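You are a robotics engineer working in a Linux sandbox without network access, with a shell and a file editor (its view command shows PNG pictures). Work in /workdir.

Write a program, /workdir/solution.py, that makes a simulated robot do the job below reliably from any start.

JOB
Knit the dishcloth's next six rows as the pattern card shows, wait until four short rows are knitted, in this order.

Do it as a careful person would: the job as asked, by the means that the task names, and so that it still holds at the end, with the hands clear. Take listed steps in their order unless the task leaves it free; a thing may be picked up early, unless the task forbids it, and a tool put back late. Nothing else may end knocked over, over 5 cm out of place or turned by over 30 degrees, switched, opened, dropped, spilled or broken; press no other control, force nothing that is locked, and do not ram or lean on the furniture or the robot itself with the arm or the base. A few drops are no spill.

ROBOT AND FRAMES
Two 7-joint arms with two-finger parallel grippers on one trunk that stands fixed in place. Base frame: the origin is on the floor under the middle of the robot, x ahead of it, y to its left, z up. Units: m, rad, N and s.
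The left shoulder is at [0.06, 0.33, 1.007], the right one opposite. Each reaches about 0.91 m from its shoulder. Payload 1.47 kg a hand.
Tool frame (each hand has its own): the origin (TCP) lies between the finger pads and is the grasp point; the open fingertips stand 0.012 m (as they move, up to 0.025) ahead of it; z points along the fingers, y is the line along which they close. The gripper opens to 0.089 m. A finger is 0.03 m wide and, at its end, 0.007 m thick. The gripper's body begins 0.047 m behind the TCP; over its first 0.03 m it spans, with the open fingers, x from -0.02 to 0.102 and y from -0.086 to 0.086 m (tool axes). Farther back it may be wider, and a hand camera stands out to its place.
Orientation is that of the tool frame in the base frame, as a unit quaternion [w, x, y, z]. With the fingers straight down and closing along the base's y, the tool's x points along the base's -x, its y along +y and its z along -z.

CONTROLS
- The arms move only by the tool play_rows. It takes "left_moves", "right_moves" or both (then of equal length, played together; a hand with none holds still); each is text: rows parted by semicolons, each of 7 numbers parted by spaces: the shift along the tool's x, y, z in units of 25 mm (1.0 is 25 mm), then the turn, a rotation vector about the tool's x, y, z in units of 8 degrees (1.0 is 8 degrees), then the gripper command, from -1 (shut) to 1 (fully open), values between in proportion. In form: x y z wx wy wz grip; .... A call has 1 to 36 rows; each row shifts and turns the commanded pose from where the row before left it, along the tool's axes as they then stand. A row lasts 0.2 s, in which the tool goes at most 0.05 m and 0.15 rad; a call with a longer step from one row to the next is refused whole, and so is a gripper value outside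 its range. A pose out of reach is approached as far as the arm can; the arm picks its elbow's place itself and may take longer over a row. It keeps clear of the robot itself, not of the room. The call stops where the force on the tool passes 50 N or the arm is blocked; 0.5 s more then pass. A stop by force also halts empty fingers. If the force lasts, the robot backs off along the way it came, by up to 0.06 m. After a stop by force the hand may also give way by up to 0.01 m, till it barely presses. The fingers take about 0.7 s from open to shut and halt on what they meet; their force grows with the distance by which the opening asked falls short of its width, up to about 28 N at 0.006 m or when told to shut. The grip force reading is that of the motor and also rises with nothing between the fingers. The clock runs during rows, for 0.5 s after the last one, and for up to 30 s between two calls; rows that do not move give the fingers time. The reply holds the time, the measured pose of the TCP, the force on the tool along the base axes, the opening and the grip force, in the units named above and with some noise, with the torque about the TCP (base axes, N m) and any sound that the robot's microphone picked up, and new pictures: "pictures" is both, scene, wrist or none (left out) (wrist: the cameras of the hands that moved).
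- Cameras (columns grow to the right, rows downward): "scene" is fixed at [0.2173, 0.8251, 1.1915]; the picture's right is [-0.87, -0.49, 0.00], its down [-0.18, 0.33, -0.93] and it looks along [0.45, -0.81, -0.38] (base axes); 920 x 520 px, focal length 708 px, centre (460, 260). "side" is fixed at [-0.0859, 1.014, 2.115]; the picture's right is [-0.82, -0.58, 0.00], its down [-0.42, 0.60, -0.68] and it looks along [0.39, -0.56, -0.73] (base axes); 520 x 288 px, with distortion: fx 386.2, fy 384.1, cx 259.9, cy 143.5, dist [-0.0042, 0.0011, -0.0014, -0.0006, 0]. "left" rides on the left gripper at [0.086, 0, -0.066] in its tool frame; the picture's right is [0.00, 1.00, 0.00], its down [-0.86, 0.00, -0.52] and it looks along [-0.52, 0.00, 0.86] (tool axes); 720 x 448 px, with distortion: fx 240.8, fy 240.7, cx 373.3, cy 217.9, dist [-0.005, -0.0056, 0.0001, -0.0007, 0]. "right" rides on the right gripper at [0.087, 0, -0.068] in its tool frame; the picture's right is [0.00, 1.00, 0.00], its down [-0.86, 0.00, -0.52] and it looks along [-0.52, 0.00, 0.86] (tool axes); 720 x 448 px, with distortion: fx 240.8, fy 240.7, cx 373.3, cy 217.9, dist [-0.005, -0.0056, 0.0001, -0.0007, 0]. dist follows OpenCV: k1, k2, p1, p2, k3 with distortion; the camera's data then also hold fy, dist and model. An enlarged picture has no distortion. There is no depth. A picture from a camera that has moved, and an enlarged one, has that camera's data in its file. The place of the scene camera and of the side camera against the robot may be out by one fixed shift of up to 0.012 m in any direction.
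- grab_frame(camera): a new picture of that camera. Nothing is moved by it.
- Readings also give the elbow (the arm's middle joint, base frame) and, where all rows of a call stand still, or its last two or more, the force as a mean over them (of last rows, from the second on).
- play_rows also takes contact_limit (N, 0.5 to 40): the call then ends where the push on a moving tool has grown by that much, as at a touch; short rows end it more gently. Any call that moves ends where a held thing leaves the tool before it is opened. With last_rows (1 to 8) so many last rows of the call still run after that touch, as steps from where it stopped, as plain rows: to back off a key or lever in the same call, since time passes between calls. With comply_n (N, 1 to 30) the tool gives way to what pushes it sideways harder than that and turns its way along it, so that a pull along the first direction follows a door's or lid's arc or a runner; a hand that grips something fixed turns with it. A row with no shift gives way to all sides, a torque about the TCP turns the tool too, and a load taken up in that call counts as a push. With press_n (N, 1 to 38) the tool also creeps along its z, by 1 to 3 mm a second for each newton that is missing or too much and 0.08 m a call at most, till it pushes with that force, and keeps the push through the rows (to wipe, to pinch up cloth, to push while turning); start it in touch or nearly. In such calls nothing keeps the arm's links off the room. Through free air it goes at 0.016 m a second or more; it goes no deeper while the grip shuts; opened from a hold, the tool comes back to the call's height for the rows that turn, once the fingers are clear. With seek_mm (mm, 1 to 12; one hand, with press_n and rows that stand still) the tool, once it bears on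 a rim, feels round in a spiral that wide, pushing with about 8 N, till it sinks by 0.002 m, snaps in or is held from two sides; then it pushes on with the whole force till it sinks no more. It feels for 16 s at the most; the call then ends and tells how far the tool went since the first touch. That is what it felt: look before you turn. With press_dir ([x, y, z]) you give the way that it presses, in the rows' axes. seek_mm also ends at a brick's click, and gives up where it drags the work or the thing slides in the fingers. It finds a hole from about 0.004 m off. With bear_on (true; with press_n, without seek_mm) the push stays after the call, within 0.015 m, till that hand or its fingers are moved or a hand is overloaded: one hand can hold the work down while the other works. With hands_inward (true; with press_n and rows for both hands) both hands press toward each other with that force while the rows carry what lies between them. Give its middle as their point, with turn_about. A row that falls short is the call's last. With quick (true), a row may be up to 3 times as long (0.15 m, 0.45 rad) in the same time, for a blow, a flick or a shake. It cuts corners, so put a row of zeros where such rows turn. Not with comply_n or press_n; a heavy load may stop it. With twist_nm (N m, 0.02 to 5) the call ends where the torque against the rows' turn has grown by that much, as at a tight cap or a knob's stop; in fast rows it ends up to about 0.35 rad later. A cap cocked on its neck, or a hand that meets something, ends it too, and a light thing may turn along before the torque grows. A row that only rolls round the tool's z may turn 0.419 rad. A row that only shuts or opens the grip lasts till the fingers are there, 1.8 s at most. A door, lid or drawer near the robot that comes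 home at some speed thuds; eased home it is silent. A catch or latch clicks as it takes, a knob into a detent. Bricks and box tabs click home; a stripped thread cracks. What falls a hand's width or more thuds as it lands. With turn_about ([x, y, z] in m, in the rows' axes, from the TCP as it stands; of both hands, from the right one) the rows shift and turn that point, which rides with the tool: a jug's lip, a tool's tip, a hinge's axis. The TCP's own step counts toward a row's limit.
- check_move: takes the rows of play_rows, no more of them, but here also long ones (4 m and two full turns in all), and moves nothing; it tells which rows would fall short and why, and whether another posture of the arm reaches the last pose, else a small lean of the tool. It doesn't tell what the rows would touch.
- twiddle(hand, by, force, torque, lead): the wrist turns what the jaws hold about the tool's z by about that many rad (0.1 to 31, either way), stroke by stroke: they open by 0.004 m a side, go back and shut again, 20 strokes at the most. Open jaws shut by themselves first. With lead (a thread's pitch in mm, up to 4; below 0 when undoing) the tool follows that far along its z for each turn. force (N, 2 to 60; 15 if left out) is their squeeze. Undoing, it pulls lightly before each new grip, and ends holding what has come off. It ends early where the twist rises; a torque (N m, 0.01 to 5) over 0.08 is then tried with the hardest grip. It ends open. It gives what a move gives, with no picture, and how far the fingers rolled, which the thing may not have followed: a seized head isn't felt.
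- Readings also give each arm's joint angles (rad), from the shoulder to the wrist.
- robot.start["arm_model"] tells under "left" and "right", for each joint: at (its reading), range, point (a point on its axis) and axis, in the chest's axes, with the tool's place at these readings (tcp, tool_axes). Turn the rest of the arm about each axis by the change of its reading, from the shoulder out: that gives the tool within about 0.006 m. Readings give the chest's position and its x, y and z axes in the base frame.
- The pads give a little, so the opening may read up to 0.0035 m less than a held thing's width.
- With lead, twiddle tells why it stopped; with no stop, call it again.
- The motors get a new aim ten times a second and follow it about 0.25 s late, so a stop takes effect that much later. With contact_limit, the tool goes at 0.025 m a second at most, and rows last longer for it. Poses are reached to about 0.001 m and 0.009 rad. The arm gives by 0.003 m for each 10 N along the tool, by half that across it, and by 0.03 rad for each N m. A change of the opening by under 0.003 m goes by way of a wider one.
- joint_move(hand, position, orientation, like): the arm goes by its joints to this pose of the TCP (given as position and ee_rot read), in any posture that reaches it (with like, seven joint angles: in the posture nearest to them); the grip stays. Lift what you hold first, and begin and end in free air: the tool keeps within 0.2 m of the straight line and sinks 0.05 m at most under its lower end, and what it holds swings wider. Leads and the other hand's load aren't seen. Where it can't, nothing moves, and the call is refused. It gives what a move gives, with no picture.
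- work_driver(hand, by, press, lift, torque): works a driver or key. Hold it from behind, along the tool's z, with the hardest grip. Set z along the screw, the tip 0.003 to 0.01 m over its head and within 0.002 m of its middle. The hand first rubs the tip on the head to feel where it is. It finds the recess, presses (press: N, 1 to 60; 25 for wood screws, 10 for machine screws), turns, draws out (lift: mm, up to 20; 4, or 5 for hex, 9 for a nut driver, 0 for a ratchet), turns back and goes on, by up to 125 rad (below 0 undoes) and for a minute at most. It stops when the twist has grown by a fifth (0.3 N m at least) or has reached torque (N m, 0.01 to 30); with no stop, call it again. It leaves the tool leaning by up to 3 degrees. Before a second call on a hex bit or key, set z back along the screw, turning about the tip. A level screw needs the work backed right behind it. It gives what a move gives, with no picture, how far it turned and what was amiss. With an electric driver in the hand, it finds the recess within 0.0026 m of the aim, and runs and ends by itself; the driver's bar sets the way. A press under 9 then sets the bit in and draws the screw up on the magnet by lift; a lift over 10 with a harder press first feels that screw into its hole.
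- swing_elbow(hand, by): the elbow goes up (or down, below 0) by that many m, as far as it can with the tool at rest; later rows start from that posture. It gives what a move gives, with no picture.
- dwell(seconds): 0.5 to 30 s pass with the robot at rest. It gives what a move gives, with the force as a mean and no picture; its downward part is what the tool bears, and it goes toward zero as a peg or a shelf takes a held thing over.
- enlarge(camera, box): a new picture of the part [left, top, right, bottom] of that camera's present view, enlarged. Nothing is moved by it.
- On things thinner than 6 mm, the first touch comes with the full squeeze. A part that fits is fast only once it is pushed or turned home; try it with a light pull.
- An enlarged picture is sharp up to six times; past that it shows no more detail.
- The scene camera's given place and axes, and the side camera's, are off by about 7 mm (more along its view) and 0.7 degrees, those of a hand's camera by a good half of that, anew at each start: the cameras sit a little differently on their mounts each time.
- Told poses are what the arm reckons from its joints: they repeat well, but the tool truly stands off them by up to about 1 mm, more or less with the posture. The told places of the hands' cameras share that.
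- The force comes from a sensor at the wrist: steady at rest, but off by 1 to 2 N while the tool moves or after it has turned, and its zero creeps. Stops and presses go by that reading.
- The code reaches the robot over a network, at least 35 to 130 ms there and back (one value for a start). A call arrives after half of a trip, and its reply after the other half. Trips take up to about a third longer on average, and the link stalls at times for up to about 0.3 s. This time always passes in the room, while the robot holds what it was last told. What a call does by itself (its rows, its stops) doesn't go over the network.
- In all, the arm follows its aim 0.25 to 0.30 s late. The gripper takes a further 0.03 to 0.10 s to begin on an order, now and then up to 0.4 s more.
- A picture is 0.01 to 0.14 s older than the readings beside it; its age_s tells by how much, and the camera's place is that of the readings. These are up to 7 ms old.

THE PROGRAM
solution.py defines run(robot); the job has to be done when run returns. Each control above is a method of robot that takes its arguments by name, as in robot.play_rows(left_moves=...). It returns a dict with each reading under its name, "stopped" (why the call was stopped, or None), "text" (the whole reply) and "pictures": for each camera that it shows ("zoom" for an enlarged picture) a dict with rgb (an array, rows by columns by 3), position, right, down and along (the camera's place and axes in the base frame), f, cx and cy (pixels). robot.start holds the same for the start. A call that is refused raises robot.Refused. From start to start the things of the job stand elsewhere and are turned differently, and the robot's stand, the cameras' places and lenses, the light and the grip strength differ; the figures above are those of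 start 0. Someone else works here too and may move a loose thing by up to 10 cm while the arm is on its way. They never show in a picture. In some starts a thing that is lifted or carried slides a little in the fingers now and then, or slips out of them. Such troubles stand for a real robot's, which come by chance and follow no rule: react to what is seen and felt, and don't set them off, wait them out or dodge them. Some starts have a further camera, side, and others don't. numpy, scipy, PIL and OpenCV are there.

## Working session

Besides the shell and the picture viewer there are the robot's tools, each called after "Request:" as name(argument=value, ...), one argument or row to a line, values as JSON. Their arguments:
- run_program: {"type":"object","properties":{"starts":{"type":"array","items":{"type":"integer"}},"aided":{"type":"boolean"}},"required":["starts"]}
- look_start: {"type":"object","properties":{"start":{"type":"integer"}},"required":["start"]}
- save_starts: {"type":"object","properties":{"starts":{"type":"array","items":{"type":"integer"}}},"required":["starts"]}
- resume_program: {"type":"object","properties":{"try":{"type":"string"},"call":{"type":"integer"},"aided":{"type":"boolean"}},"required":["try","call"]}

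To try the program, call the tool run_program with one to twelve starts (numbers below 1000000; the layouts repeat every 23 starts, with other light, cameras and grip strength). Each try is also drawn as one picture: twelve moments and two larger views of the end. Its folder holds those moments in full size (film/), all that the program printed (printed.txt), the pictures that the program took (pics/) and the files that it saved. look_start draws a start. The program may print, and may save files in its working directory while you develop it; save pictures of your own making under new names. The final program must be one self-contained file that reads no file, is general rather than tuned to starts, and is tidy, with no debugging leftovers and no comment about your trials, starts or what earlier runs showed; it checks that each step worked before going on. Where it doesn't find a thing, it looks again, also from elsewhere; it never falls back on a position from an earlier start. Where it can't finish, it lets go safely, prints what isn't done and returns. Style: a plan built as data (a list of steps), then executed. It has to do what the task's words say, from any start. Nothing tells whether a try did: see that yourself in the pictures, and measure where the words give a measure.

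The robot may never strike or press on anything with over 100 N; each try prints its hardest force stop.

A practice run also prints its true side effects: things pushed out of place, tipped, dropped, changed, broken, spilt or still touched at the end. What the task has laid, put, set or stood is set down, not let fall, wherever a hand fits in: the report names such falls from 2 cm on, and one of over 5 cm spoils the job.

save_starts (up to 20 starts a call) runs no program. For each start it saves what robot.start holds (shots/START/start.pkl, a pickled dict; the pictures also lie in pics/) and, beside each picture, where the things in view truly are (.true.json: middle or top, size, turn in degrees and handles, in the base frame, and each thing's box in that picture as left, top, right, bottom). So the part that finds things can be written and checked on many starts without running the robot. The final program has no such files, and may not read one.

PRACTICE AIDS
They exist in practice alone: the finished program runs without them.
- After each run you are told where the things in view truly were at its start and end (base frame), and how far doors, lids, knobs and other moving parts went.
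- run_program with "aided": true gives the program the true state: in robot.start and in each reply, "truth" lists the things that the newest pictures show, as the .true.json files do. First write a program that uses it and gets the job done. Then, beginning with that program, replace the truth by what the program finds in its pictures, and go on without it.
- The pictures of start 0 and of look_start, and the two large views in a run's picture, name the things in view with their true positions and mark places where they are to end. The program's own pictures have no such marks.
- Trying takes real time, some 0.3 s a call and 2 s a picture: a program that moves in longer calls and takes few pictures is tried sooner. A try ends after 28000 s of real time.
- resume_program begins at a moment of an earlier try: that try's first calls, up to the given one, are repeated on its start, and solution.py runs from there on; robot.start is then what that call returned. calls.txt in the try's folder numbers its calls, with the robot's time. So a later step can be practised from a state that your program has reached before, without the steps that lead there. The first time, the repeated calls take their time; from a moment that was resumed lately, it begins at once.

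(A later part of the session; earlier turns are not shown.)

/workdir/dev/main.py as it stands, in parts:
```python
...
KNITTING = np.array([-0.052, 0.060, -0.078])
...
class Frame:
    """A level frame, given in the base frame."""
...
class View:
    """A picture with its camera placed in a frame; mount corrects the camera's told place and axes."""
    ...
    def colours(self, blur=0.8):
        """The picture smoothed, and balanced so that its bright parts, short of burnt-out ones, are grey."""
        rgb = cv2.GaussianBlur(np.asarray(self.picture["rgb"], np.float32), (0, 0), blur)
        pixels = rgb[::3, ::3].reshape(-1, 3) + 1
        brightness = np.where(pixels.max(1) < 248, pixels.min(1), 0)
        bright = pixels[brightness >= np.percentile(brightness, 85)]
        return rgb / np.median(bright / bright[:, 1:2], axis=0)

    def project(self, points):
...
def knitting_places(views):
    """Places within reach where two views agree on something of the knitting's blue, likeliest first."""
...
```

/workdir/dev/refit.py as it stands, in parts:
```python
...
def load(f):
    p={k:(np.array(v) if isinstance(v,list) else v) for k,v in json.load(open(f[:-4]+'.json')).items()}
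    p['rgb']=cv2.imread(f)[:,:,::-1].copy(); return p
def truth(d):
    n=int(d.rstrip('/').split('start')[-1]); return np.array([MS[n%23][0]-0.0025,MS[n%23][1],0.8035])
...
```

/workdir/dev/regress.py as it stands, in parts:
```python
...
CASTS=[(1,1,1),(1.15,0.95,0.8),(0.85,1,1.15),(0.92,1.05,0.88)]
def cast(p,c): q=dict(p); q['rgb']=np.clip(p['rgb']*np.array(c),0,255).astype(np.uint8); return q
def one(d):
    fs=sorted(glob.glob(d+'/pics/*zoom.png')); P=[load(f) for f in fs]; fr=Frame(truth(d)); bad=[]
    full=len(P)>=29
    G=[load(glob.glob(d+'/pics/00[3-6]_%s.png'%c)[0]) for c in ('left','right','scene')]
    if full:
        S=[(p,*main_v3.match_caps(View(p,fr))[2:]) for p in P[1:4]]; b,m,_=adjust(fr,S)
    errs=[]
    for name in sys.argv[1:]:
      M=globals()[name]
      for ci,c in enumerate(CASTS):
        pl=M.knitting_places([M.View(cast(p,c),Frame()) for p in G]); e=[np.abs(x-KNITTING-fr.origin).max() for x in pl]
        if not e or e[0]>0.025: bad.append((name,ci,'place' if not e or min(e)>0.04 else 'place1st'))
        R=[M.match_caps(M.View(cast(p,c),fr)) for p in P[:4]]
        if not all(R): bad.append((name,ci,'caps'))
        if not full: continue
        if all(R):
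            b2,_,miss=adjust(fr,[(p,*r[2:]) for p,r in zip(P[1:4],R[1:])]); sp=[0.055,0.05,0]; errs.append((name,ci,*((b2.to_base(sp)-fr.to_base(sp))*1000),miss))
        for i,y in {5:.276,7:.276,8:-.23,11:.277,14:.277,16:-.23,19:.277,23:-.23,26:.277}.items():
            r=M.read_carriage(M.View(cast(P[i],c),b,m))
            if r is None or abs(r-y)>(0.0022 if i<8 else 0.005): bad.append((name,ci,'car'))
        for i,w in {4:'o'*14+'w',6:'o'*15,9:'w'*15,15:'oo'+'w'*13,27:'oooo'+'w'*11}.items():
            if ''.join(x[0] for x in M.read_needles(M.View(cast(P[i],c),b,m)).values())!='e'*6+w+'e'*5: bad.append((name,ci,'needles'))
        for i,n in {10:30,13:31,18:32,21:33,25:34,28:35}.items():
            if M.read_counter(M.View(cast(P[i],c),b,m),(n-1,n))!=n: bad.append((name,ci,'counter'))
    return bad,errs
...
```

```bash
cd /workdir/dev && python - <<'E'
s=open('main.py').read()
s=s.replace('''        return rgb / np.median(bright / bright[:, 1:2], axis=0)
''','''        cast = np.median(bright / bright[:, 1:2], axis=0)
        return np.minimum(rgb / cast, 255 / cast.max())
''')
open('main.py','w').write(s)
t=open('regress.py').read()
t=t.replace("bad.append((name,ci,'car'))","bad.append((name,ci,'car none' if r is None else 'car off %d %.1f'%(i,(r-y)*1000)))")
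open('regress.py','w').write(t)
E
time OMP_NUM_THREADS=1 python regress.py main
```

```text
54 runs
('main', 0, 'car off 16 5.0') 1 [94]
('main', 0, 'place1st') 2 [16, 18]
('main', 1, 'car off 16 5.0') 1 [94]
('main', 1, 'car off 23 5.0') 1 [97]
('main', 1, 'place1st') 3 [143, 16, 18]
('main', 2, 'place1st') 7 [97, 143, 16, 18, 19, 200, 202]
('main', 3, 'place1st') 3 [143, 16, 18]
main 0 51 mean [ 0.4 -0.  -0.2  0.3] sd [0.7 0.6 0.8 0.1] max [2.7 1.3 2.5 0.6]
main 1 51 mean [ 0.4 -0.  -0.2  0.3] sd [0.7 0.6 0.8 0.1] max [2.7 1.3 2.5 0.6]
main 2 51 mean [ 0.4 -0.1 -0.2  0.3] sd [0.7 0.6 0.8 0.1] max [2.7 1.3 2.6 0.6]
main 3 51 mean [ 0.4 -0.  -0.2  0.3] sd [0.7 0.6 0.8 0.1] max [2.7 1.3 2.6 0.6]
real	2m28.789s
user	4m48.202s
sys	0m1.788s
```

```bash
cd /workdir/dev && cat > places.py <<'E'
from regress import *
for name in ('main_v3','main'):
  M=globals()[name]; E=[]
  for d in D:
    G=[load(glob.glob(d+'/pics/00[3-6]_%s.png'%c)[0]) for c in ('left','right','scene')]
    for ci,c in enumerate(CASTS if name=='main' else CASTS[:1]):
        pl=[(x-KNITTING-truth(d))*1000 for x in M.knitting_places([M.View(cast(p,c),Frame()) for p in G])]
        if ci==0: E.append(pl[0])
        if abs(pl[0]).max()>25 and ci in (0,2): print(name,d[-8:],ci,[p.round().astype(int).tolist() for p in pl])
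  print(name,np.median(E,0),np.std(E,0))
E
python places.py
```

```text
main_v3 start208 0 [[33, 0, -35], [-4, 15, 5]]
main_v3 start217 0 [[-37, -41, 51], [11, 2, -7], [-14, 9, 25]]
main_v3 [-0.  -8.4  6.1] [10.2  7.7 11.8]
main _start97 2 [[-16, -13, 25]]
main start143 2 [[-14, -14, 27]]
main _start16 0 [[-11, -13, 29], [-36, -40, 56]]
main _start16 2 [[-12, -13, 30], [-35, -37, 55]]
main _start18 0 [[-20, -9, 28]]
main _start18 2 [[-21, -10, 28]]
main _start19 2 [[-20, -13, 26]]
main start200 2 [[-13, -15, 27]]
main start202 2 [[-11, -12, 25]]
main [-4.3 -9.5 12.7] [7.1 5.6 8.3]
```

```bash
cd /workdir && ls && ls dev && diff dev/main_v3.py dev/main.py; wc -l dev/main.py; awk 'length>120' dev/main.py | wc -l
```

```text
dev
pics
runs
shots
solution.py
start0
c1.py
e1.py
e2.py
e3.py
e4.py
e5.py
e6.py
e7.py
e8.py
fit1.py
fit2.py
fit3.py
fitruns.txt
geo.py
hooks.py
hooks2.py
kin.py
lib.py
main.py
main_v1.py
main_v2.py
main_v3.py
mon.py
mont.py
places.py
r3.npy
refit.py
refit2.py
refit3.py
regress.py
stress.py
t1.py
t2.py
t3.py
t4.py
t5.py
t6.py
t_car.py
t_car2.py
t_car3.py
t_car4.py
vw.py
x1.py
x10.py
x11.py
x12.py
x13.py
x14.py
x2.py
x3.py
x4.py
x5.py
x6.py
x7.py
x8.py
x9.py
107c107,113
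<         return cv2.GaussianBlur(np.asarray(self.picture["rgb"], np.float32), (0, 0), blur)
---
>         """The picture smoothed, and balanced so that its bright parts, short of burnt-out ones, are grey."""
>         rgb = cv2.GaussianBlur(np.asarray(self.picture["rgb"], np.float32), (0, 0), blur)
>         pixels = rgb[::3, ::3].reshape(-1, 3) + 1
>         brightness = np.where(pixels.max(1) < 248, pixels.min(1), 0)
>         bright = pixels[brightness >= np.percentile(brightness, 85)]
>         cast = np.median(bright / bright[:, 1:2], axis=0)
>         return np.minimum(rgb / cast, 255 / cast.max())
614 dev/main.py
0
```

```bash
cd /workdir && sed -n 1,420p dev/main.py
```

```text
"""Knit rows 30 to 35 of the round dishcloth on the flat-bed machine.

The machine is found with the hand cameras. Its parts are described in the bed's
frame: x towards the back rail, y to the left, z up, with the origin at the zero
of the needle scale, on the line of the caps of needles that are fully out.
Needle 1 is the first one left of that zero.
"""
from contextlib import suppress
from itertools import combinations, product

import cv2
import numpy as np
from scipy import ndimage
from scipy.optimize import least_squares
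from scipy.spatial.transform import Rotation

PLAN = [
    ("find the machine", "find_machine", {}),
    ("last needle out", "needles_out", {"count": 1}),
    ("right hold lever to II", "set_lever", {"mark": "II"}),
    ("knit across, row 30", "knit", {"way": "across", "row": 30}),
    ("knit back, row 31", "knit", {"way": "back", "row": 31}),
    ("right hold lever to I", "set_lever", {"mark": "I"}),
    ("two needles out at the right", "needles_out", {"count": 2}),
    ("knit across, short row 32", "knit", {"way": "across", "row": 32}),
    ("knit back, short row 33", "knit", {"way": "back", "row": 33}),
    ("two more needles out at the right", "needles_out", {"count": 2}),
    ("knit across, short row 34", "knit", {"way": "across", "row": 34}),
    ("knit back, short row 35", "knit", {"way": "back", "row": 35}),
    ("hands clear", "clear_hands", {}),
]

# The machine's build, in metres.
PITCH = 0.0065
ROWS = {"out": 0.0, "work": 0.0473, "rest": 0.0695}
CAP_RADIUS = 0.0028
LANES = range(-5, 21)
KNITTING = np.array([-0.052, 0.060, -0.078])
DIAL_X, DIAL_Z, DIAL_RADIUS = -0.022, 0.027, 0.025
CARRIAGE_HALF = 0.092
CARRIAGE_END = {"across": -0.23, "back": 0.278}
WALL_X, WALL_Z = -0.094, 0.014
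LEVER_X = {"I": 0.001, "II": -0.012}
LEVER_Z, LEVER_WIDTH = 0.017, 0.009
DIGITS = np.array([[0.101, -0.031, 0.001], [0.101, -0.048, 0.001], [0.101, -0.065, 0.001]])

# Gripper commands, and points of the fingertips in the tool's frame.
SHUT, FORK = -1.0, -0.5
FINGERS_HALF = 0.0065
TCP = np.zeros(3)
TOE = np.array([0.015, 0.0, 0.025])
HEEL = np.array([-0.015, 0.0, 0.025])

EASY_POSTURE = [0.5, 0.2, -0.2, 2.0, 0.0, 0.7, -2.3]
TRIES = 3


class Unfinished(Exception):
    """A step could not be done or confirmed."""


def attitude(yaw=0, lean=0, side=0):
    """Fingers down, turned by yaw, then pointing ahead by lean and to the left by side (degrees)."""
    return Rotation.from_euler("zxy", [yaw, side, -lean], degrees=True) * Rotation.from_euler("y", np.pi)


# Poses of a hand: where it searches from (base frame), looks from and waits (bed's frame).
SEARCH_POSES = [([0.38, 0.18, 1.0], 15), ([0.38, 0.30, 0.98], 22), ([0.34, 0.14, 1.06], 15)]
FAR_LOOKS = [([-0.12, 0.05, 0.18], attitude(0, 25)), ([-0.10, 0.02, 0.15], attitude(0, 27))]
CLOSE_LOOKS = [([0.0, 0.05, 0.07], attitude(0, 27, 24)), ([0.02, 0.06, 0.09], attitude(52, 28, -4))]
LOOKS = [([-0.06, 0.05, 0.14], attitude(0, 24)), ([-0.04, 0.02, 0.12], attitude(0, 25)),
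         ([-0.08, 0.07, 0.15], attitude(10, 26))]
FREE_X, FREE_Z = -0.15, 0.14
GATE = ([FREE_X, 0.08, FREE_Z], attitude(15, 10))
PARK = {"left": ([FREE_X, 0.39, FREE_Z], attitude(55, 5)), "right": ([FREE_X, -0.35, FREE_Z], attitude(-55, 5))}


class Frame:
    """A level frame, given in the base frame."""

    def __init__(self, origin=(0, 0, 0), yaw=0.0):
        self.origin, self.yaw = np.array(origin, float), yaw
        self.turn = Rotation.from_euler("z", yaw)

    def to_base(self, points):
        return self.turn.apply(points) + self.origin

    def from_base(self, points):
        return self.turn.inv().apply(points - self.origin)

    def shifted(self, shift, yaw=0.0):
        return Frame(self.to_base(shift), self.yaw + yaw)


class View:
    """A picture with its camera placed in a frame; mount corrects the camera's told place and axes."""

    def __init__(self, picture, frame, mount=np.zeros(6)):
        axes = Rotation.from_matrix(np.column_stack([picture[k] for k in ("right", "down", "along")]))
        self.picture = picture
        self.position = frame.from_base(picture["position"] + axes.apply(mount[:3]))
        self.axes = (frame.turn.inv() * axes * Rotation.from_rotvec(mount[3:])).as_matrix()
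        self.focal = np.array([picture["f"], picture.get("fy", picture["f"])])
        self.centre = np.array([picture["cx"], picture["cy"]])

    def colours(self, blur=0.8):
        """The picture smoothed, and balanced so that its bright parts, short of burnt-out ones, are grey."""
        rgb = cv2.GaussianBlur(np.asarray(self.picture["rgb"], np.float32), (0, 0), blur)
        pixels = rgb[::3, ::3].reshape(-1, 3) + 1
        brightness = np.where(pixels.max(1) < 248, pixels.min(1), 0)
        bright = pixels[brightness >= np.percentile(brightness, 85)]
        cast = np.median(bright / bright[:, 1:2], axis=0)
        return np.minimum(rgb / cast, 255 / cast.max())

    def project(self, points):
        seen = (np.asarray(points) - self.position) @ self.axes
        return self.centre + self.focal * seen[..., :2] / np.maximum(seen[..., 2:], 1e-3)

    def rays(self, pixels):
        flat = (np.asarray(pixels) - self.centre) / self.focal
        rays = np.concatenate([flat, np.ones_like(flat[..., :1])], -1) @ self.axes.T
        return rays / np.linalg.norm(rays, axis=-1, keepdims=True)

    def on_level(self, pixels, z):
        rays = self.rays(pixels)
        return self.position + rays * (z - self.position[2]) / rays[..., 2:]

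    def sample(self, image, points):
        """The image's values at a grid of points; zero outside the picture."""
        pixels = self.project(points).astype(np.float32)
        return cv2.remap(image, pixels[..., 0], pixels[..., 1], cv2.INTER_LINEAR)


def grid(x, y, z):
    return np.stack(np.broadcast_arrays(x, y, z), -1)


def lane_y(lane):
    return (lane - 0.5) * PITCH


def blobs(mask, smallest, largest):
    """Centres and areas of the patches of a mask."""
    _, _, stats, centres = cv2.connectedComponentsWithStats(mask.astype(np.uint8))
    areas = stats[1:, cv2.CC_STAT_AREA]
    keep = (areas >= smallest) & (areas <= largest)
    return centres[1:][keep], areas[keep]


def tealness(view):
    """How teal each pixel is; the most teal things in the picture come to about 1."""
    rgb = view.colours()
    teal = (rgb[..., 1:].min(-1) - rgb[..., 0]) / (rgb.max(-1) + 10)
    return teal / np.float32(max(np.percentile(teal, 99.5), 0.2))


def knitting_places(views):
    """Places within reach where two views agree on something of the knitting's blue, likeliest first."""
    def patches(view):
        r, g, b = view.colours(1.2).transpose(2, 0, 1)
        mask = (b - r > 0.3 * b + 6) & (b - g > 0.13 * b) & (g > r)
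        return [(view, *patch) for patch in zip(*blobs(ndimage.binary_closing(mask, np.ones((5, 5))), 25, 3e4))]

    found = []
    for first, second in combinations([patches(view) for view in views], 2):
        for pair in product(first, second):
            across = [np.eye(3) - np.outer(view.rays(pixel), view.rays(pixel)) for view, pixel, _ in pair]
            place = np.linalg.pinv(sum(across)) @ sum(a @ seen[0].position for a, seen in zip(across, pair))
            miss = max(np.linalg.norm((view.project(place) - pixel) / view.focal) for view, pixel, _ in pair)
            if miss < 0.035 and 0.35 < place[0] < 0.75 and abs(place[1]) < 0.4 and 0.5 < place[2] < 0.95:
                found.append((min(area / view.focal.prod() for view, _, area in pair), place))
    places = []
    for _, place in sorted(found, key=lambda item: -item[0]):
        if all(np.linalg.norm(place - other) > 0.04 for other in places):
            places.append(place)
    return places[:3]


def nearest_sites(points):
    """For each point, the nearest place where a teal cap can stand: they alternate with white ones by tens."""
    lanes = np.array([lane_y(n) for n in range(-29, 41) if (n - 1) % 20 >= 10])
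    rows = np.array(list(ROWS.values()))
    return grid(rows[np.abs(points[..., :1] - rows).argmin(-1)],
                lanes[np.abs(points[..., 1:2] - lanes).argmin(-1)], 0.0)


def match_caps(view):
    """Tell which teal cap is which: the shift and yaw of the bed in the view's frame, the sites and their pixels."""
    teal = tealness(view)
    matches = [lay_pattern(view, blobs(ndimage.binary_fill_holes(teal > level), 15, 900)[0])
               for level in (0.33, 0.4, 0.27, 0.5)]
    return max(filter(None, matches), key=lambda match: len(match[-1]), default=None)


def lay_pattern(view, pixels):
    """Match the bed's pattern to these patches, over heights and shifts, or give None."""
    if len(pixels) < 12:
        return None
    points = view.on_level(pixels, 0.0)
    gaps = (points[:, None] - points).reshape(-1, 3)
    gaps = gaps[(np.abs(np.linalg.norm(gaps, axis=1) / PITCH - 1) < 0.35) & (gaps[:, 1] > 0)]
    if len(gaps) < 8:
        return None
    yaw = float(np.median(np.arctan2(-gaps[:, 0], gaps[:, 1])))
    turned = Frame(yaw=yaw)
    anchors = grid(ROWS["rest"], lane_y(np.array([-1, 0, 19, 20])), 0.0)
    best_score, best = 9, None
    for z in np.arange(-0.05, 0.05, 0.001):
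        points = turned.from_base(view.on_level(pixels, z))
        shifts = (points[:, None] - anchors).reshape(-1, 3)
        shifts = shifts[np.abs(shifts).max(1) < 0.064]
        placed = points - shifts[:, None]
        sites = nearest_sites(placed)
        misses = np.linalg.norm((placed - sites)[..., :2] / [0.004, 0.0015], axis=-1)
        scores = np.exp(-misses ** 2).sum(1)
        if scores.max(initial=0) > best_score:
            k = scores.argmax()
            best_score, best = scores[k], (shifts[k], sites[k], misses[k] < 1.6)
    if best is None:
        return None
    shift, sites, near = best
    numbered = number_caps(pixels, sites, near)
    if numbered is None:
        return None
    slide, sites, near = numbered
    return turned.to_base(shift - slide), yaw, sites[near], pixels[near]


def number_caps(pixels, sites, near):
    """Slide a match by whole lanes till the ends of the teal tens fit, if one slide fits best."""
    flatten = cv2.findHomography(pixels[near], sites[near, :2] * 1000)[0]
    if flatten is None:
        return None
    points = grid(*cv2.perspectiveTransform(pixels[None], flatten)[0].T / 1000, 0.0)
    slides = grid(0.0, np.arange(-3, 4) * PITCH, 0.0)
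    placed = points + slides[:, None]
    sites = nearest_sites(placed)
    near = np.linalg.norm(placed - sites, axis=-1) < 0.001
    second, best = np.argsort(near.sum(1))[-2:]
    return (slides[best], sites[best], near[best]) if near[best].sum() > max(near[second].sum(), 11) else None


def adjust(frame, sightings):
    """Fit the bed's frame and the camera's mount to caps seen from several sides; also gives the miss in pixels."""
    def misses(values):
        bed = frame.shifted(values[:3], values[3])
        return np.concatenate([(View(picture, bed, values[4:]).project(sites) - pixels).ravel()
                               for picture, sites, pixels in sightings])

    spread = np.repeat([0.005, 0.01], 3)
    values = least_squares(lambda v: np.r_[misses(v), v[4:] / spread], np.zeros(10), loss="soft_l1", x_scale=1e-3).x
    return frame.shifted(values[:3], values[3]), values[4:], np.sqrt(np.mean(misses(values) ** 2))


def read_needles(view):
    """Which needles are fully out and which in work: their butts are bluer than the tan bed."""
    xs = np.arange(-0.004, 0.052, 0.00025)
    rgb = view.colours()
    across = np.linspace(-0.0018, 0.0018, 11)
    strips = np.array([view.sample(rgb, grid(xs[:, None], lane_y(lane) + across, 0.0)).mean(1) for lane in LANES])
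    blueness = strips[..., 2] / (strips[..., :2].mean(-1) + 1)
    blueness /= np.median(blueness[:, (xs > 0.008) & (xs < 0.028)]) + 1e-6
    present = {row: blueness[:, np.abs(xs - ROWS[row] + 0.001) < 0.002].mean(1) > 1.13 for row in ("out", "work")}
    slopes = ndimage.gaussian_filter1d(blueness, 3, axis=1, order=1)
    centres = xs[slopes[:, xs < 0.015].argmin(1)] - CAP_RADIUS
    rows = np.select([present["work"], present["out"] & (centres < ROWS["out"] + 0.002)], ["work", "out"], "elsewhere")
    return dict(zip(LANES, rows.tolist()))


def glyph(figure):
    """A dark figure as the counter prints it, at ten pixels to the millimetre."""
    ink = cv2.putText(np.zeros((120, 120), np.uint8), str(figure), (20, 100), cv2.FONT_HERSHEY_SIMPLEX, 3, 255, 9)
    left, top, width, height = cv2.boundingRect(ink)
    half = 9 if figure == 1 else 15
    ink = np.pad(cv2.resize(ink[top:top + height, left:left + width], (2 * half, 44)), [(4, 4), (18 - half,) * 2])
    return cv2.GaussianBlur(-ink.astype(np.float32), (0, 0), 3)


def read_counter(view, numbers):
    """Which of these numbers the row counter shows, or None."""
    offsets = np.arange(50, -51, -1) * 0.0001
    grey = view.colours().mean(-1)
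    windows = [view.sample(grey, place + grid(0.0, offsets, offsets[:, None])) for place in DIGITS]
    fits = {number: [cv2.matchTemplate(window, glyph(int(figure)), cv2.TM_CCOEFF_NORMED).max()
                     for window, figure in zip(windows, f"{number:03d}")] for number in numbers}
    best = max(numbers, key=lambda number: sum(fits[number]))
    return best if min(fits[best]) > 0.55 else None


def read_carriage(view):
    """The carriage's place along the bed, from the teal ring round its dial, or None."""
    ys = np.arange(-0.45, 0.45, 0.0005)
    angles = np.radians(np.arange(-70, 71, 4)) + np.arctan2(view.position[1] - ys, view.position[0] - DIAL_X)[:, None]
    teal = np.clip(tealness(view) / 0.35, 0, 1)
    ring = grid(DIAL_X + DIAL_RADIUS * np.cos(angles), ys[:, None] + DIAL_RADIUS * np.sin(angles), DIAL_Z)
    arcs = np.array([view.sample(teal, ring + [0, 0, dz]) for dz in np.linspace(-0.004, 0.004, 9)])
    quarters = arcs.reshape(len(arcs), len(ys), 4, -1).mean(-1)
    scores = quarters.min(-1).max(0)
    return float(np.median(ys[scores > 0.95 * scores.max()])) if scores.max() > 0.5 else None


class Arm:
    """One arm, moved along straight lines between poses."""

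    def __init__(self, robot, hand):
        self.robot, self.hand = robot, hand
        self.side = 1 if hand == "left" else -1
        self.reply = robot.start
        self.frame = Frame()
        self.grip = SHUT
        self.first_pose = self.pose()
        self.first_view = View(robot.start["pictures"][hand], Frame())

    def reading(self, name):
        return np.array(self.reply[f"{self.hand}_{name}"], float)

    def pose(self):
        return self.reading("position"), Rotation.from_quat(np.roll(self.reading("ee_rot"), -1))

    def where(self, point=TCP):
        position, turn = self.pose()
        return self.frame.from_base(position + turn.apply(point))

    def rows(self, poses, point, step):
        position, turn = self.pose()
        rows = []
        for place, stance in poses:
            goal_turn = turn if stance is None else self.frame.turn * stance
            goal = self.frame.to_base(place) - goal_turn.apply(point)
            spin = (turn.inv() * goal_turn).as_rotvec()
            count = int(np.ceil(max(np.linalg.norm(goal - position) / step, np.linalg.norm(spin) / 0.12, 1)))
            for _ in range(count):
                rows.append(np.r_[turn.inv().apply(goal - position) / 0.025, np.degrees(spin) / 8] / count)
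                turn = turn * Rotation.from_rotvec(spin / count)
            position = goal
        return rows + [np.zeros(6)] * 2

    def play(self, poses, point, step, **options):
        rows = [" ".join(f"{v:.5f}" for v in (*row, self.grip)) for row in self.rows(poses, point, step)]
        for first in range(0, len(rows), 36):
            self.reply = self.robot.play_rows(**{f"{self.hand}_moves": "; ".join(rows[first:first + 36])}, **options)
            if "thud" in self.reply["text"]:
                print("Something was heard to fall.")
            if self.reply["stopped"]:
                break
        return self.where(point) - poses[-1][0]

    def travel(self, *poses, point=TCP):
        """Carry a point of the tool through free air."""
        miss = np.linalg.norm(self.play(poses, point, 0.03))
        if self.reply["stopped"] or miss > 0.015:
            raise Unfinished(f"the {self.hand} hand did not get where it was sent")

    def feel(self, place, stance, point, limit, step=0.002):
        """Move slowly, stopping at a push of limit newtons; gives the point's offset from the place."""
        return self.play([(place, stance)], point, step, contact_limit=limit)

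    def unwind(self):
        """In free air, bring the arm back to the posture that reaches all along the bed."""
        with suppress(self.robot.Refused):
            self.reply = self.robot.joint_move(hand=self.hand, position=self.reading("position").tolist(),
                                               orientation=self.reading("ee_rot").tolist(), like=EASY_POSTURE)

    def zoom(self, place, half_width):
        """An enlarged picture round a place, from this hand's camera."""
        position, turn = self.pose()
        first_position, first_turn = self.first_pose
        view = self.first_view
        spot = first_position + (first_turn * turn.inv()).apply(self.frame.to_base(place) - position)
        size = np.array(view.picture["rgb"].shape[1::-1])
        depth = (spot - view.position) @ view.axes[:, 2]
        half = size * np.clip(view.focal[0] * half_width / depth / size[0], 1 / 12, 1 / 2)
        middle = np.clip(view.project(spot), half, size - half)
        box = [int(v) for v in (*(middle - half), *(middle + half))]
        return self.robot.enlarge(camera=self.hand, box=box)["pictures"]["zoom"]


class Knitter:
    """The steps of the plan. The left hand looks and does the fine work; each hand pushes the carriage one way."""

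    def __init__(self, robot):
        self.robot = robot
        self.left, self.right = Arm(robot, "left"), Arm(robot, "right")
        self.bed = None
        self.mount = np.zeros(6)
        self.needles = {}
        self.carriage = None
        self.lever = "I"

    def use_frame(self, frame):
        self.left.frame = self.right.frame = frame

    def view(self, place, half_width):
        return View(self.left.zoom(place, half_width), self.left.frame, self.mount)

    def needle_view(self, half_width=0.12):
        return self.view([0.035, 0.035, 0.0], half_width)

    def seek_knitting(self):
        """Yield places where the knitting may hang, looking from one pair of drawn-back poses after another."""
        for (x, y, z), lean in SEARCH_POSES:
            self.use_frame(Frame())
            for arm in (self.left, self.right):
                now = arm.where()
                arm.travel(([min(now[0], x + 0.04), now[1], z], None), ([x, arm.side * y, z], attitude(0, lean)))
            yield from knitting_places([View(self.robot.grab_frame(camera=camera)["pictures"][camera], Frame())
                                        for camera in ("left", "right", "scene")])

    def sight_caps(self, pose, half_width):
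        """Look at the caps from a pose and move the working frame onto them."""
        self.left.travel(pose)
        view = self.needle_view(half_width)
        match = match_caps(view)
        if match is None:
            return None
        shift, yaw, sites, pixels = match
        self.use_frame(self.left.frame.shifted(shift, yaw))
        return view.picture, sites, pixels

    def confirm_bed(self, knitting):
```

```bash
cd /workdir && sed -n 420,900p dev/main.py
```

```text
    def confirm_bed(self, knitting):
        """See from afar whether the bed is over this knitting."""
        self.use_frame(Frame(knitting - KNITTING))
        self.right.travel(PARK["right"])
        self.left.travel(GATE)
        self.left.unwind()
        return any(self.sight_caps(pose, 0.16) for pose in FAR_LOOKS)

    def measure_bed(self):
        """Measure the bed from three sides close by; tells whether the three agree."""
        for look in LOOKS:
            offset = np.subtract(look[0], LOOKS[0][0]) / 2
            poses = [(place + offset, stance) for place, stance in CLOSE_LOOKS] + [look]
            sightings = [self.sight_caps(pose, 0.125) for pose in poses]
            if all(sightings):
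                bed, mount, miss = adjust(self.left.frame, sightings)
                if miss < 1.0:
                    self.bed, self.mount = bed, mount
                    self.use_frame(bed)
                    return True
        return False

    def look_round(self):
        """Bring the left hand to one looking pose after another, the nearest first."""
        for pose in sorted(LOOKS, key=lambda look: np.linalg.norm(self.left.where() - look[0]) > 0.005):
            if np.linalg.norm(self.left.where() - pose[0]) > 0.005:
                self.left.travel(pose)
            yield

    def find_carriage(self, near):
        """Find the carriage along the bed, trying first where it should be."""
        for _ in self.look_round():
            for y, half_width in [(near, 0.08), (0.3, 0.14), (0.1, 0.14), (-0.1, 0.14), (-0.3, 0.14)]:
                self.carriage = read_carriage(self.view([DIAL_X, y, DIAL_Z], half_width))
                if self.carriage is not None:
                    return
        raise Unfinished("the carriage is not to be seen")

    def see_needles(self, good):
        """Read the needles, from further poses while the reading is not a good one."""
        for _ in self.look_round():
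            self.needles = read_needles(self.needle_view())
            if good():
                return True
        return False

    def check_counter(self, row):
        readings = []
        for _ in self.look_round():
            readings.append(read_counter(self.view(DIGITS[1], 0.04), (row - 1, row)))
            if readings[-1] == row:
                return
        if None not in readings:
            raise Unfinished("the row counter did not count the row")
        print(f"The counter can't be read after row {row}; the carriage and the needles show the row is done.")

    def lanes(self, row):
        return [lane for lane in LANES if self.needles[lane] == row]

    def find_machine(self):
        if not any(self.confirm_bed(place) and self.measure_bed() for place in self.seek_knitting()):
            raise Unfinished("the needle bed is not to be seen")

        def one_left_in_work():
            out = self.lanes("out")
            return out and out[-1] - out[0] + 1 == len(out) and self.lanes("work") == [out[-1] + 1]

        if not self.see_needles(one_left_in_work):
            raise Unfinished("the needles do not stand as the card's first step needs them")
        self.find_carriage(CARRIAGE_END["back"])

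    def needles_out(self, count):
        """Push the rightmost working needles out to hold."""
        chosen = self.lanes("work")[:count]
        wanted = {**self.needles, **dict.fromkeys(chosen, "out")}
        if self.carriage - CARRIAGE_HALF < lane_y(chosen[-1]) + 0.07:
            raise Unfinished("the carriage is not clear at the left")
        y = np.mean([lane_y(lane) for lane in chosen])
        if wanted.get(chosen[-1] + 1) == "work":
            y = lane_y(chosen[-1]) + 0.0012 - FINGERS_HALF
        for _ in range(TRIES):
            drawn = self.push_butts(y)
            if not drawn and not self.measure_bed():
                raise Unfinished("the needle bed is not to be seen")
            if self.see_needles(lambda: self.needles == wanted):
                return
            if any(self.needles[lane] != wanted[lane] for lane in LANES if lane not in chosen):
                raise Unfinished("another needle is out of its place")
            if drawn:
                y += 0.001 if self.needles[chosen[-1]] != "out" else -0.001
        raise Unfinished("the needles did not come fully out")

    def push_butts(self, y):
        """Set the shut fingertips behind the working butts and, if they get down, draw them to the front."""
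        arm, stance = self.left, attitude(0, 28)
        behind, front, low = ROWS["work"] + 0.008, ROWS["out"] + 0.0025, -0.0055
        arm.travel(([0.03, y, 0.03], stance), point=TOE)
        arm.feel([behind, y, 0.008], stance, TOE, 3, step=0.004)
        miss = arm.feel([behind, y, low], stance, TOE, 3)
        down = abs(miss[1]) < 0.0012 and miss[2] < 0.003
        if down:
            arm.feel([front, y, low], stance, TOE, 5, step=0.005)
        x = min(arm.where(TOE)[0] + 0.005, behind)
        arm.travel(([x, y, low + 0.003], stance), ([x, y, 0.02], stance), ([0.0, y, 0.05], stance), point=TOE)
        return down

    def set_lever(self, mark):
        """Slide the right hold lever to a mark, with its knob between the parted fingers."""
        arm, stance = self.left, attitude(90, 10, 25)
        start, goal = LEVER_X[self.lever], LEVER_X[mark]
        way = np.sign(goal - start)
        for _ in range(TRIES):
            y = self.carriage - CARRIAGE_HALF - 0.005
            arm.grip = FORK
            arm.travel(([-0.04, 0.05, 0.07], attitude(70, 18, 10)), ([start, y - 0.025, 0.04], stance), point=HEEL)
            play = (arm.reading("opening") - LEVER_WIDTH) / 2
            arm.feel([start, y - 0.01, 0.032], stance, HEEL, 3, step=0.004)
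            done = False
            if np.linalg.norm(arm.feel([start, y, LEVER_Z], stance, HEEL, 3)) < 0.003:
                arm.feel([goal + way * (play + 0.003), y, LEVER_Z], stance, HEEL, 8, step=0.001)
                home = abs(arm.where(HEEL)[0] - way * play - goal) < 0.004
                done = home and ("click" in arm.reply["text"] or np.linalg.norm(arm.reading("contact_force")) > 2)
            x = goal if done else np.clip(arm.where(HEEL)[0], LEVER_X["II"], LEVER_X["I"])
            arm.feel([x, *arm.where(HEEL)[1:]], stance, HEEL, 8)
            arm.travel(([x, y - 0.025, 0.045], stance), point=HEEL)
            arm.grip = SHUT
            arm.travel(([-0.04, 0.05, 0.07], attitude(70, 18, 10)), point=HEEL)
            self.find_carriage(self.carriage)
            if done:
                self.lever = mark
                return
        raise Unfinished("the lever did not go to its mark")

    def knit(self, way, row):
        """Push the carriage over the needles and the row counter, then check all three."""
        goal = CARRIAGE_END[way]
        wanted = dict(self.needles)
        if way == "across" and self.lever == "II":
            wanted.update(dict.fromkeys(self.lanes("out"), "work"))
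        for _ in range(TRIES):
            self.push_carriage(goal)
            self.find_carriage(goal)
            if np.sign(goal) * (goal - self.carriage) < 0.012:
                break
        else:
            raise Unfinished("the carriage did not get to the end of the row")
        if not self.see_needles(lambda: self.needles == wanted):
            raise Unfinished("the needles do not stand as they should after the row")
        self.check_counter(row)

    def push_carriage(self, goal):
        """Set shut fingers to the carriage's side wall, feel that it runs freely, and push it in one even stroke."""
        arm = self.left if goal < self.carriage else self.right
        side = arm.side
        stance = attitude(65 * side, 15, -15 * side)
        corner = TOE - [0, side * FINGERS_HALF, 0]
        start = self.carriage + side * (CARRIAGE_HALF + 0.02)
        self.left.travel(GATE, PARK["left"])
        arm.travel(([WALL_X, start, 0.12], stance), point=corner)
        arm.unwind()
        arm.travel(([WALL_X, start, 0.05], stance), point=corner)
        beside = np.linalg.norm(arm.feel([WALL_X, start, WALL_Z], stance, corner, 4, step=0.005)) < 0.005
        if beside:
            arm.feel([WALL_X, start - side * 0.03, WALL_Z], stance, corner, 15, step=0.005)
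        if beside and not arm.reply["stopped"]:
            arm.play([([WALL_X, goal + side * CARRIAGE_HALF, WALL_Z], stance)], corner, step=0.02)
        y = arm.where(corner)[1] + side * 0.015
        arm.travel(([WALL_X, y, WALL_Z + 0.005], stance), ([WALL_X, y, 0.06], stance), point=corner)
        if arm is self.right:
            arm.travel(([FREE_X, y - 0.05, FREE_Z], PARK["right"][1]), PARK["right"])
        self.left.travel(GATE)
        self.left.unwind()

    def clear_hands(self):
        """Lift each hand straight up, bring it in front of the bed and put it aside."""
        for arm in (self.left, self.right):
            x, y, z = arm.where()
            arm.travel(([x, y, max(z, 0.07)], None), ([min(x, FREE_X), y, FREE_Z], None), PARK[arm.hand])


def run(robot):
    knitter = Knitter(robot)
    for index, (name, action, arguments) in enumerate(PLAN):
        try:
            getattr(knitter, action)(**arguments)
        except (Unfinished, robot.Refused) as trouble:
            print(f"Stopped at '{name}': {trouble}.")
            print("Not done:", "; ".join(step[0] for step in PLAN[index:]))
            try:
                if knitter.bed is not None:
                    knitter.clear_hands()
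            except (Unfinished, robot.Refused) as further:
                print(f"The hands are not clear: {further}.")
            return
    print("Rows 30 to 35 are knitted.")
```

```bash
cd /workdir && sed -i 's/KNITTING = np.array(\[-0.052, 0.060, -0.078\])/KNITTING = np.array([-0.055, 0.052, -0.069])/' dev/main.py && grep -n "^KNITTING" dev/main.py && cat dev/places.py && timeout 500 python dev/places.py | tail -8
```

```text
38:KNITTING = np.array([-0.055, 0.052, -0.069])
from regress import *
for name in ('main_v3','main'):
  M=globals()[name]; E=[]
  for d in D:
    G=[load(glob.glob(d+'/pics/00[3-6]_%s.png'%c)[0]) for c in ('left','right','scene')]
    for ci,c in enumerate(CASTS if name=='main' else CASTS[:1]):
        pl=[(x-KNITTING-truth(d))*1000 for x in M.knitting_places([M.View(cast(p,c),Frame()) for p in G])]
        if ci==0: E.append(pl[0])
        if abs(pl[0]).max()>25 and ci in (0,2): print(name,d[-8:],ci,[p.round().astype(int).tolist() for p in pl])
  print(name,np.median(E,0),np.std(E,0))
main_v3 start208 0 [[36, 8, -44], [-1, 23, -4]]
main_v3 start217 0 [[-34, -33, 42], [14, 10, -16], [-11, 17, 16]]
main_v3 [ 3.  -0.4 -2.9] [10.2  7.7 11.8]
main [-1.3 -1.5  3.7] [7.1 5.6 8.3]
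```

```bash
cd /workdir && cp dev/main.py solution.py && cp dev/main.py dev/main_v4.py && python -c "import ast;ast.parse(open('solution.py').read())" && python -m pyflakes solution.py 2>&1 | head
```

```text
python3.13: No module named pyflakes
```

Request:
run_program(
  starts=[217,300,301,302,303,304,305,306,307,308,309,310],
)

```text
start 217: the program ran to its end; ended at 301 s after 146 calls; force stops 0; side effects: none; picture: runs/038_start217/film.png
truly, at the start (base frame, m): knitting machine middle [0.675, 0.05, 0.736], turned -90.0 degrees; fourteenth left needle middle [0.636, 0.138, 0.795], slid to 0.0695 (shut 0.0, open 0.07); thirteenth left needle middle [0.636, 0.131, 0.795], slid to 0.0695 (shut 0.0, open 0.07); twelfth left needle middle [0.636, 0.125, 0.795], slid to 0.0695 (shut 0.0, open 0.07); stitch dial middle [0.651, 0.326, 0.834], turned to 120.0 degrees (shut 0.0, open 240.0); eleventh left needle middle [0.636, 0.118, 0.795], slid to 0.0695 (shut 0.0, open 0.07); tenth left needle middle [0.636, 0.112, 0.795], slid to 0.0695 (shut 0.0, open 0.07); ninth left needle middle [0.636, 0.105, 0.795], slid to 0.0695 (shut 0.0, open 0.07); eighth left needle middle [0.636, 0.099, 0.795], slid to 0.0695 (shut 0.0, open 0.07); carriage middle [0.644, 0.326, 0.813], slid to -0.276 (shut -0.44, open 0.44); carriage handle middle [0.687, 0.326, 0.861], turned to 0.0 degrees (shut 0.0, open 80.0); seventh left needle middle [0.636, 0.092, 0.795], slid to 0.0695 (shut 0.0, open 0.07); sixth left needle middle [0.636, 0.086, 0.795], slid to 0.0695 (shut 0.0, open 0.07); right hold lever middle [0.687, 0.247, 0.805], slid to 0.0 (shut 0.0, open 0.013); fifth left needle middle [0.636, 0.079, 0.795], slid to 0.0695 (shut 0.0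, open 0.07); fourth left needle middle [0.636, 0.073, 0.795], slid to 0.0695 (shut 0.0, open 0.07)
truly, at the end (base frame, m): knitting machine middle [0.675, 0.05, 0.736], turned -90.0 degrees; stitch dial middle [0.651, 0.327, 0.834], turned to 120.0 degrees (shut 0.0, open 240.0); carriage middle [0.644, 0.327, 0.813], slid to -0.277 (shut -0.44, open 0.44); carriage handle middle [0.687, 0.327, 0.861], turned to 0.0 degrees (shut 0.0, open 80.0); left hold lever middle [0.687, 0.406, 0.805], slid to 0.0 (shut 0.0, open 0.013); fifty-fourth right needle middle [0.706, -0.298, 0.795], slid to 0.0 (shut 0.0, open 0.07); fifty-fifth right needle middle [0.706, -0.304, 0.795], slid to 0.0 (shut 0.0, open 0.07); fifty-third right needle middle [0.706, -0.291, 0.795], slid to 0.0 (shut 0.0, open 0.07); fifty-sixth right needle middle [0.706, -0.311, 0.795], slid to 0.0 (shut 0.0, open 0.07); fifty-second right needle middle [0.706, -0.285, 0.795], slid to 0.0 (shut 0.0, open 0.07); fifty-seventh right needle middle [0.706, -0.317, 0.795], slid to 0.0 (shut 0.0, open 0.07); fifty-first right needle middle [0.706, -0.278, 0.795], slid to 0.0 (shut 0.0, open 0.07); fifty-eighth right needle middle [0.706, -0.324, 0.795], slid to 0.0 (shut 0.0, open 0.07); fiftieth right needle middle [0.706, -0.272, 0.795], slid to 0.0 (shut 0.0, open 0.07); fifty-ninth right needle middle [0.706, -0.33, 0.795], slid to 0.0 (shut 0.0, open 0.07); forty-ninth right needle middle [0.706, -0.265, 0.795], slid to 0.0 (shut 0.0, open 0.07)
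truly, parts that move: fourteenth left needle slides from 0 (shut) to 70 (open) mm: 69.5 at the start, 22.3 to 69.5 on the way, 22.3 at the end; thirteenth left needle slides from 0 (shut) to 70 (open) mm: 69.5 at the start, 22.3 to 69.5 on the way, 22.3 at the end; twelfth left needle slides from 0 (shut) to 70 (open) mm: 69.5 at the start, 22.3 to 69.5 on the way, 22.3 at the end; stitch dial turns from 0 (shut) to 240 (open) degrees: 120 at the start, 120 to 120 on the way, 120 at the end; eleventh left needle slides from 0 (shut) to 70 (open) mm: 69.5 at the start, 22.3 to 69.5 on the way, 22.3 at the end; tenth left needle slides from 0 (shut) to 70 (open) mm: 69.5 at the start, 22.3 to 69.5 on the way, 22.4 at the end; ninth left needle slides from 0 (shut) to 70 (open) mm: 69.5 at the start, 22.3 to 69.5 on the way, 22.4 at the end; eighth left needle slides from 0 (shut) to 70 (open) mm: 69.5 at the start, 22.3 to 69.5 on the way, 22.3 at the end
Rows 30 to 35 are knitted.

start 300: the program ran to its end; ended at 290 s after 147 calls; force stops 0; side effects: comb clip on the floor; picture: runs/038_start300/film.png
truly, at the start (base frame, m): knitting machine middle [0.575, 0.0, 0.736], turned -90.0 degrees; carriage handle middle [0.587, 0.276, 0.861], turned to 0.0 degrees (shut 0.0, open 80.0); stitch dial middle [0.551, 0.276, 0.834], turned to 120.0 degrees (shut 0.0, open 240.0); carriage middle [0.544, 0.276, 0.813], slid to -0.276 (shut -0.44, open 0.44); twenty-sixth right needle middle [0.606, -0.166, 0.795], slid to 0.0 (shut 0.0, open 0.07); twenty-seventh right needle middle [0.606, -0.172, 0.795], slid to 0.0 (shut 0.0, open 0.07); twenty-fifth right needle middle [0.606, -0.159, 0.795], slid to 0.0 (shut 0.0, open 0.07); twenty-eighth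 right needle middle [0.606, -0.179, 0.795], slid to 0.0 (shut 0.0, open 0.07); twenty-fourth right needle middle [0.606, -0.153, 0.795], slid to 0.0 (shut 0.0, open 0.07); twenty-ninth right needle middle [0.606, -0.185, 0.795], slid to 0.0 (shut 0.0, open 0.07); twenty-third right needle middle [0.606, -0.146, 0.795], slid to 0.0 (shut 0.0, open 0.07); thirtieth right needle middle [0.606, -0.192, 0.795], slid to 0.0 (shut 0.0, open 0.07); twenty-second right needle middle [0.606, -0.14, 0.795], slid to 0.0 (shut 0.0, open 0.07); thirty-first right needle middle [0.606, -0.198, 0.795], slid to 0.0 (shut 0.0, open 0.07); twenty-first right needle middle [0.606, -0.133, 0.795], slid to 0.0 (shut 0.0, open 0.07); thirty-second right needle middle [0.606, -0.205, 0.795], slid to 0.0 (shut 0.0, open 0.07)
truly, at the end (base frame, m): knitting machine middle [0.575, 0.0, 0.736], turned -90.0 degrees; stitch dial middle [0.551, 0.277, 0.834], turned to 120.0 degrees (shut 0.0, open 240.0); carriage middle [0.544, 0.277, 0.813], slid to -0.2772 (shut -0.44, open 0.44); carriage handle middle [0.587, 0.277, 0.861], turned to 0.0 degrees (shut 0.0, open 80.0); left hold lever middle [0.587, 0.356, 0.805], slid to 0.0 (shut 0.0, open 0.013); left slip lever middle [0.613, 0.376, 0.816], slid to 0.0 (shut 0.0, open 0.013); sixty-first left needle middle [0.606, 0.393, 0.795], slid to 0.0 (shut 0.0, open 0.07); sixtieth left needle middle [0.606, 0.387, 0.795], slid to 0.0 (shut 0.0, open 0.07); sixty-second left needle middle [0.606, 0.4, 0.795], slid to 0.0 (shut 0.0, open 0.07); fifty-ninth left needle middle [0.606, 0.38, 0.795], slid to 0.0 (shut 0.0, open 0.07); sixty-third left needle middle [0.606, 0.406, 0.795], slid to 0.0 (shut 0.0, open 0.07); fifty-eighth left needle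 middle [0.606, 0.374, 0.795], slid to 0.0 (shut 0.0, open 0.07); sixty-fourth left needle middle [0.606, 0.413, 0.795], slid to 0.0 (shut 0.0, open 0.07); fifty-seventh left needle middle [0.606, 0.367, 0.795], slid to 0.0 (shut 0.0, open 0.07); fifty-fourth right needle middle [0.605, -0.348, 0.795], slid to 0.0 (shut 0.0, open 0.07); fifty-fifth right needle middle [0.605, -0.354, 0.795], slid to 0.0 (shut 0.0, open 0.07)
truly, parts that move: carriage handle turns from 0 (shut) to 80 (open) degrees: 0 at the start, 0 to 0 on the way, 0 at the end; stitch dial turns from 0 (shut) to 240 (open) degrees: 120 at the start, 120 to 120 on the way, 120 at the end; carriage slides from -440 (shut) to 440 (open) mm: -276 at the start, -277.2 to 230.1 on the way, -277.2 at the end; twenty-sixth right needle slides from 0 (shut) to 70 (open) mm: 0 at the start, 0 to 0 on the way, 0 at the end; twenty-seventh right needle slides from 0 (shut) to 70 (open) mm: 0 at the start, 0 to 0 on the way, 0 at the end; twenty-fifth right needle slides from 0 (shut) to 70 (open) mm: 0 at the start, 0 to 0 on the way, 0 at the end; twenty-eighth right needle slides from 0 (shut) to 70 (open) mm: 0 at the start, 0 to 0 on the way, 0 at the end; twenty-fourth right needle slides from 0 (shut) to 70 (open) mm: 0 at the start, 0 to 0 on the way, 0 at the end
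Something was heard to fall.
Rows 30 to 35 are knitted.

start 301: the program ran to its end; ended at 297 s after 146 calls; force stops 0; side effects: none; picture: runs/038_start301/film.png
truly, at the start (base frame, m): knitting machine middle [0.625, 0.1, 0.736], turned -90.0 degrees; fourteenth left needle middle [0.586, 0.188, 0.795], slid to 0.0695 (shut 0.0, open 0.07); thirteenth left needle middle [0.586, 0.181, 0.795], slid to 0.0695 (shut 0.0, open 0.07); stitch dial middle [0.601, 0.376, 0.834], turned to 120.0 degrees (shut 0.0, open 240.0); twelfth left needle middle [0.586, 0.175, 0.795], slid to 0.0695 (shut 0.0, open 0.07); eleventh left needle middle [0.586, 0.168, 0.795], slid to 0.0695 (shut 0.0, open 0.07); tenth left needle middle [0.586, 0.162, 0.795], slid to 0.0695 (shut 0.0, open 0.07); ninth left needle middle [0.586, 0.155, 0.795], slid to 0.0695 (shut 0.0, open 0.07); carriage handle middle [0.637, 0.376, 0.861], turned to 0.0 degrees (shut 0.0, open 80.0); eighth left needle middle [0.586, 0.149, 0.795], slid to 0.0695 (shut 0.0, open 0.07); carriage middle [0.594, 0.376, 0.813], slid to -0.276 (shut -0.44, open 0.44); seventh left needle middle [0.586, 0.142, 0.795], slid to 0.0695 (shut 0.0, open 0.07); sixth left needle middle [0.586, 0.136, 0.795], slid to 0.0695 (shut 0.0, open 0.07); fifth left needle middle [0.586, 0.129, 0.795], slid to 0.0695 (shut 0.0, open 0.07); right hold lever middle [0.637, 0.297, 0.805], slid to 0.0 (shut 0.0, open 0.013); fourth left needle middle [0.586, 0.123, 0.795], slid to 0.0695 (shut 0.0, open 0.07)
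truly, at the end (base frame, m): knitting machine middle [0.625, 0.1, 0.736], turned -90.0 degrees; stitch dial middle [0.601, 0.376, 0.834], turned to 120.0 degrees (shut 0.0, open 240.0); carriage middle [0.594, 0.376, 0.813], slid to -0.2765 (shut -0.44, open 0.44); carriage handle middle [0.637, 0.376, 0.861], turned to 0.0 degrees (shut 0.0, open 80.0); left hold lever middle [0.637, 0.455, 0.805], slid to 0.0 (shut 0.0, open 0.013); left slip lever middle [0.663, 0.475, 0.816], slid to 0.0 (shut 0.0, open 0.013); sixtieth left needle middle [0.656, 0.487, 0.795], slid to 0.0 (shut 0.0, open 0.07); sixty-first left needle middle [0.656, 0.493, 0.795], slid to 0.0 (shut 0.0, open 0.07); fifty-fourth right needle middle [0.656, -0.248, 0.795], slid to 0.0 (shut 0.0, open 0.07); fifty-fifth right needle middle [0.656, -0.254, 0.795], slid to 0.0 (shut 0.0, open 0.07); fifty-ninth left needle middle [0.656, 0.48, 0.795], slid to 0.0 (shut 0.0, open 0.07); sixty-second left needle middle [0.656, 0.5, 0.795], slid to 0.0 (shut 0.0, open 0.07); fifty-third right needle middle [0.656, -0.241, 0.795], slid to 0.0 (shut 0.0, open 0.07); fifty-sixth right needle middle [0.656, -0.261, 0.795], slid to 0.0 (shut 0.0, open 0.07); fifty-eighth left needle middle [0.656, 0.474, 0.795], slid to 0.0 (shut 0.0, open 0.07); sixty-third left needle middle [0.656, 0.506, 0.795], slid to 0.0 (shut 0.0, open 0.07)
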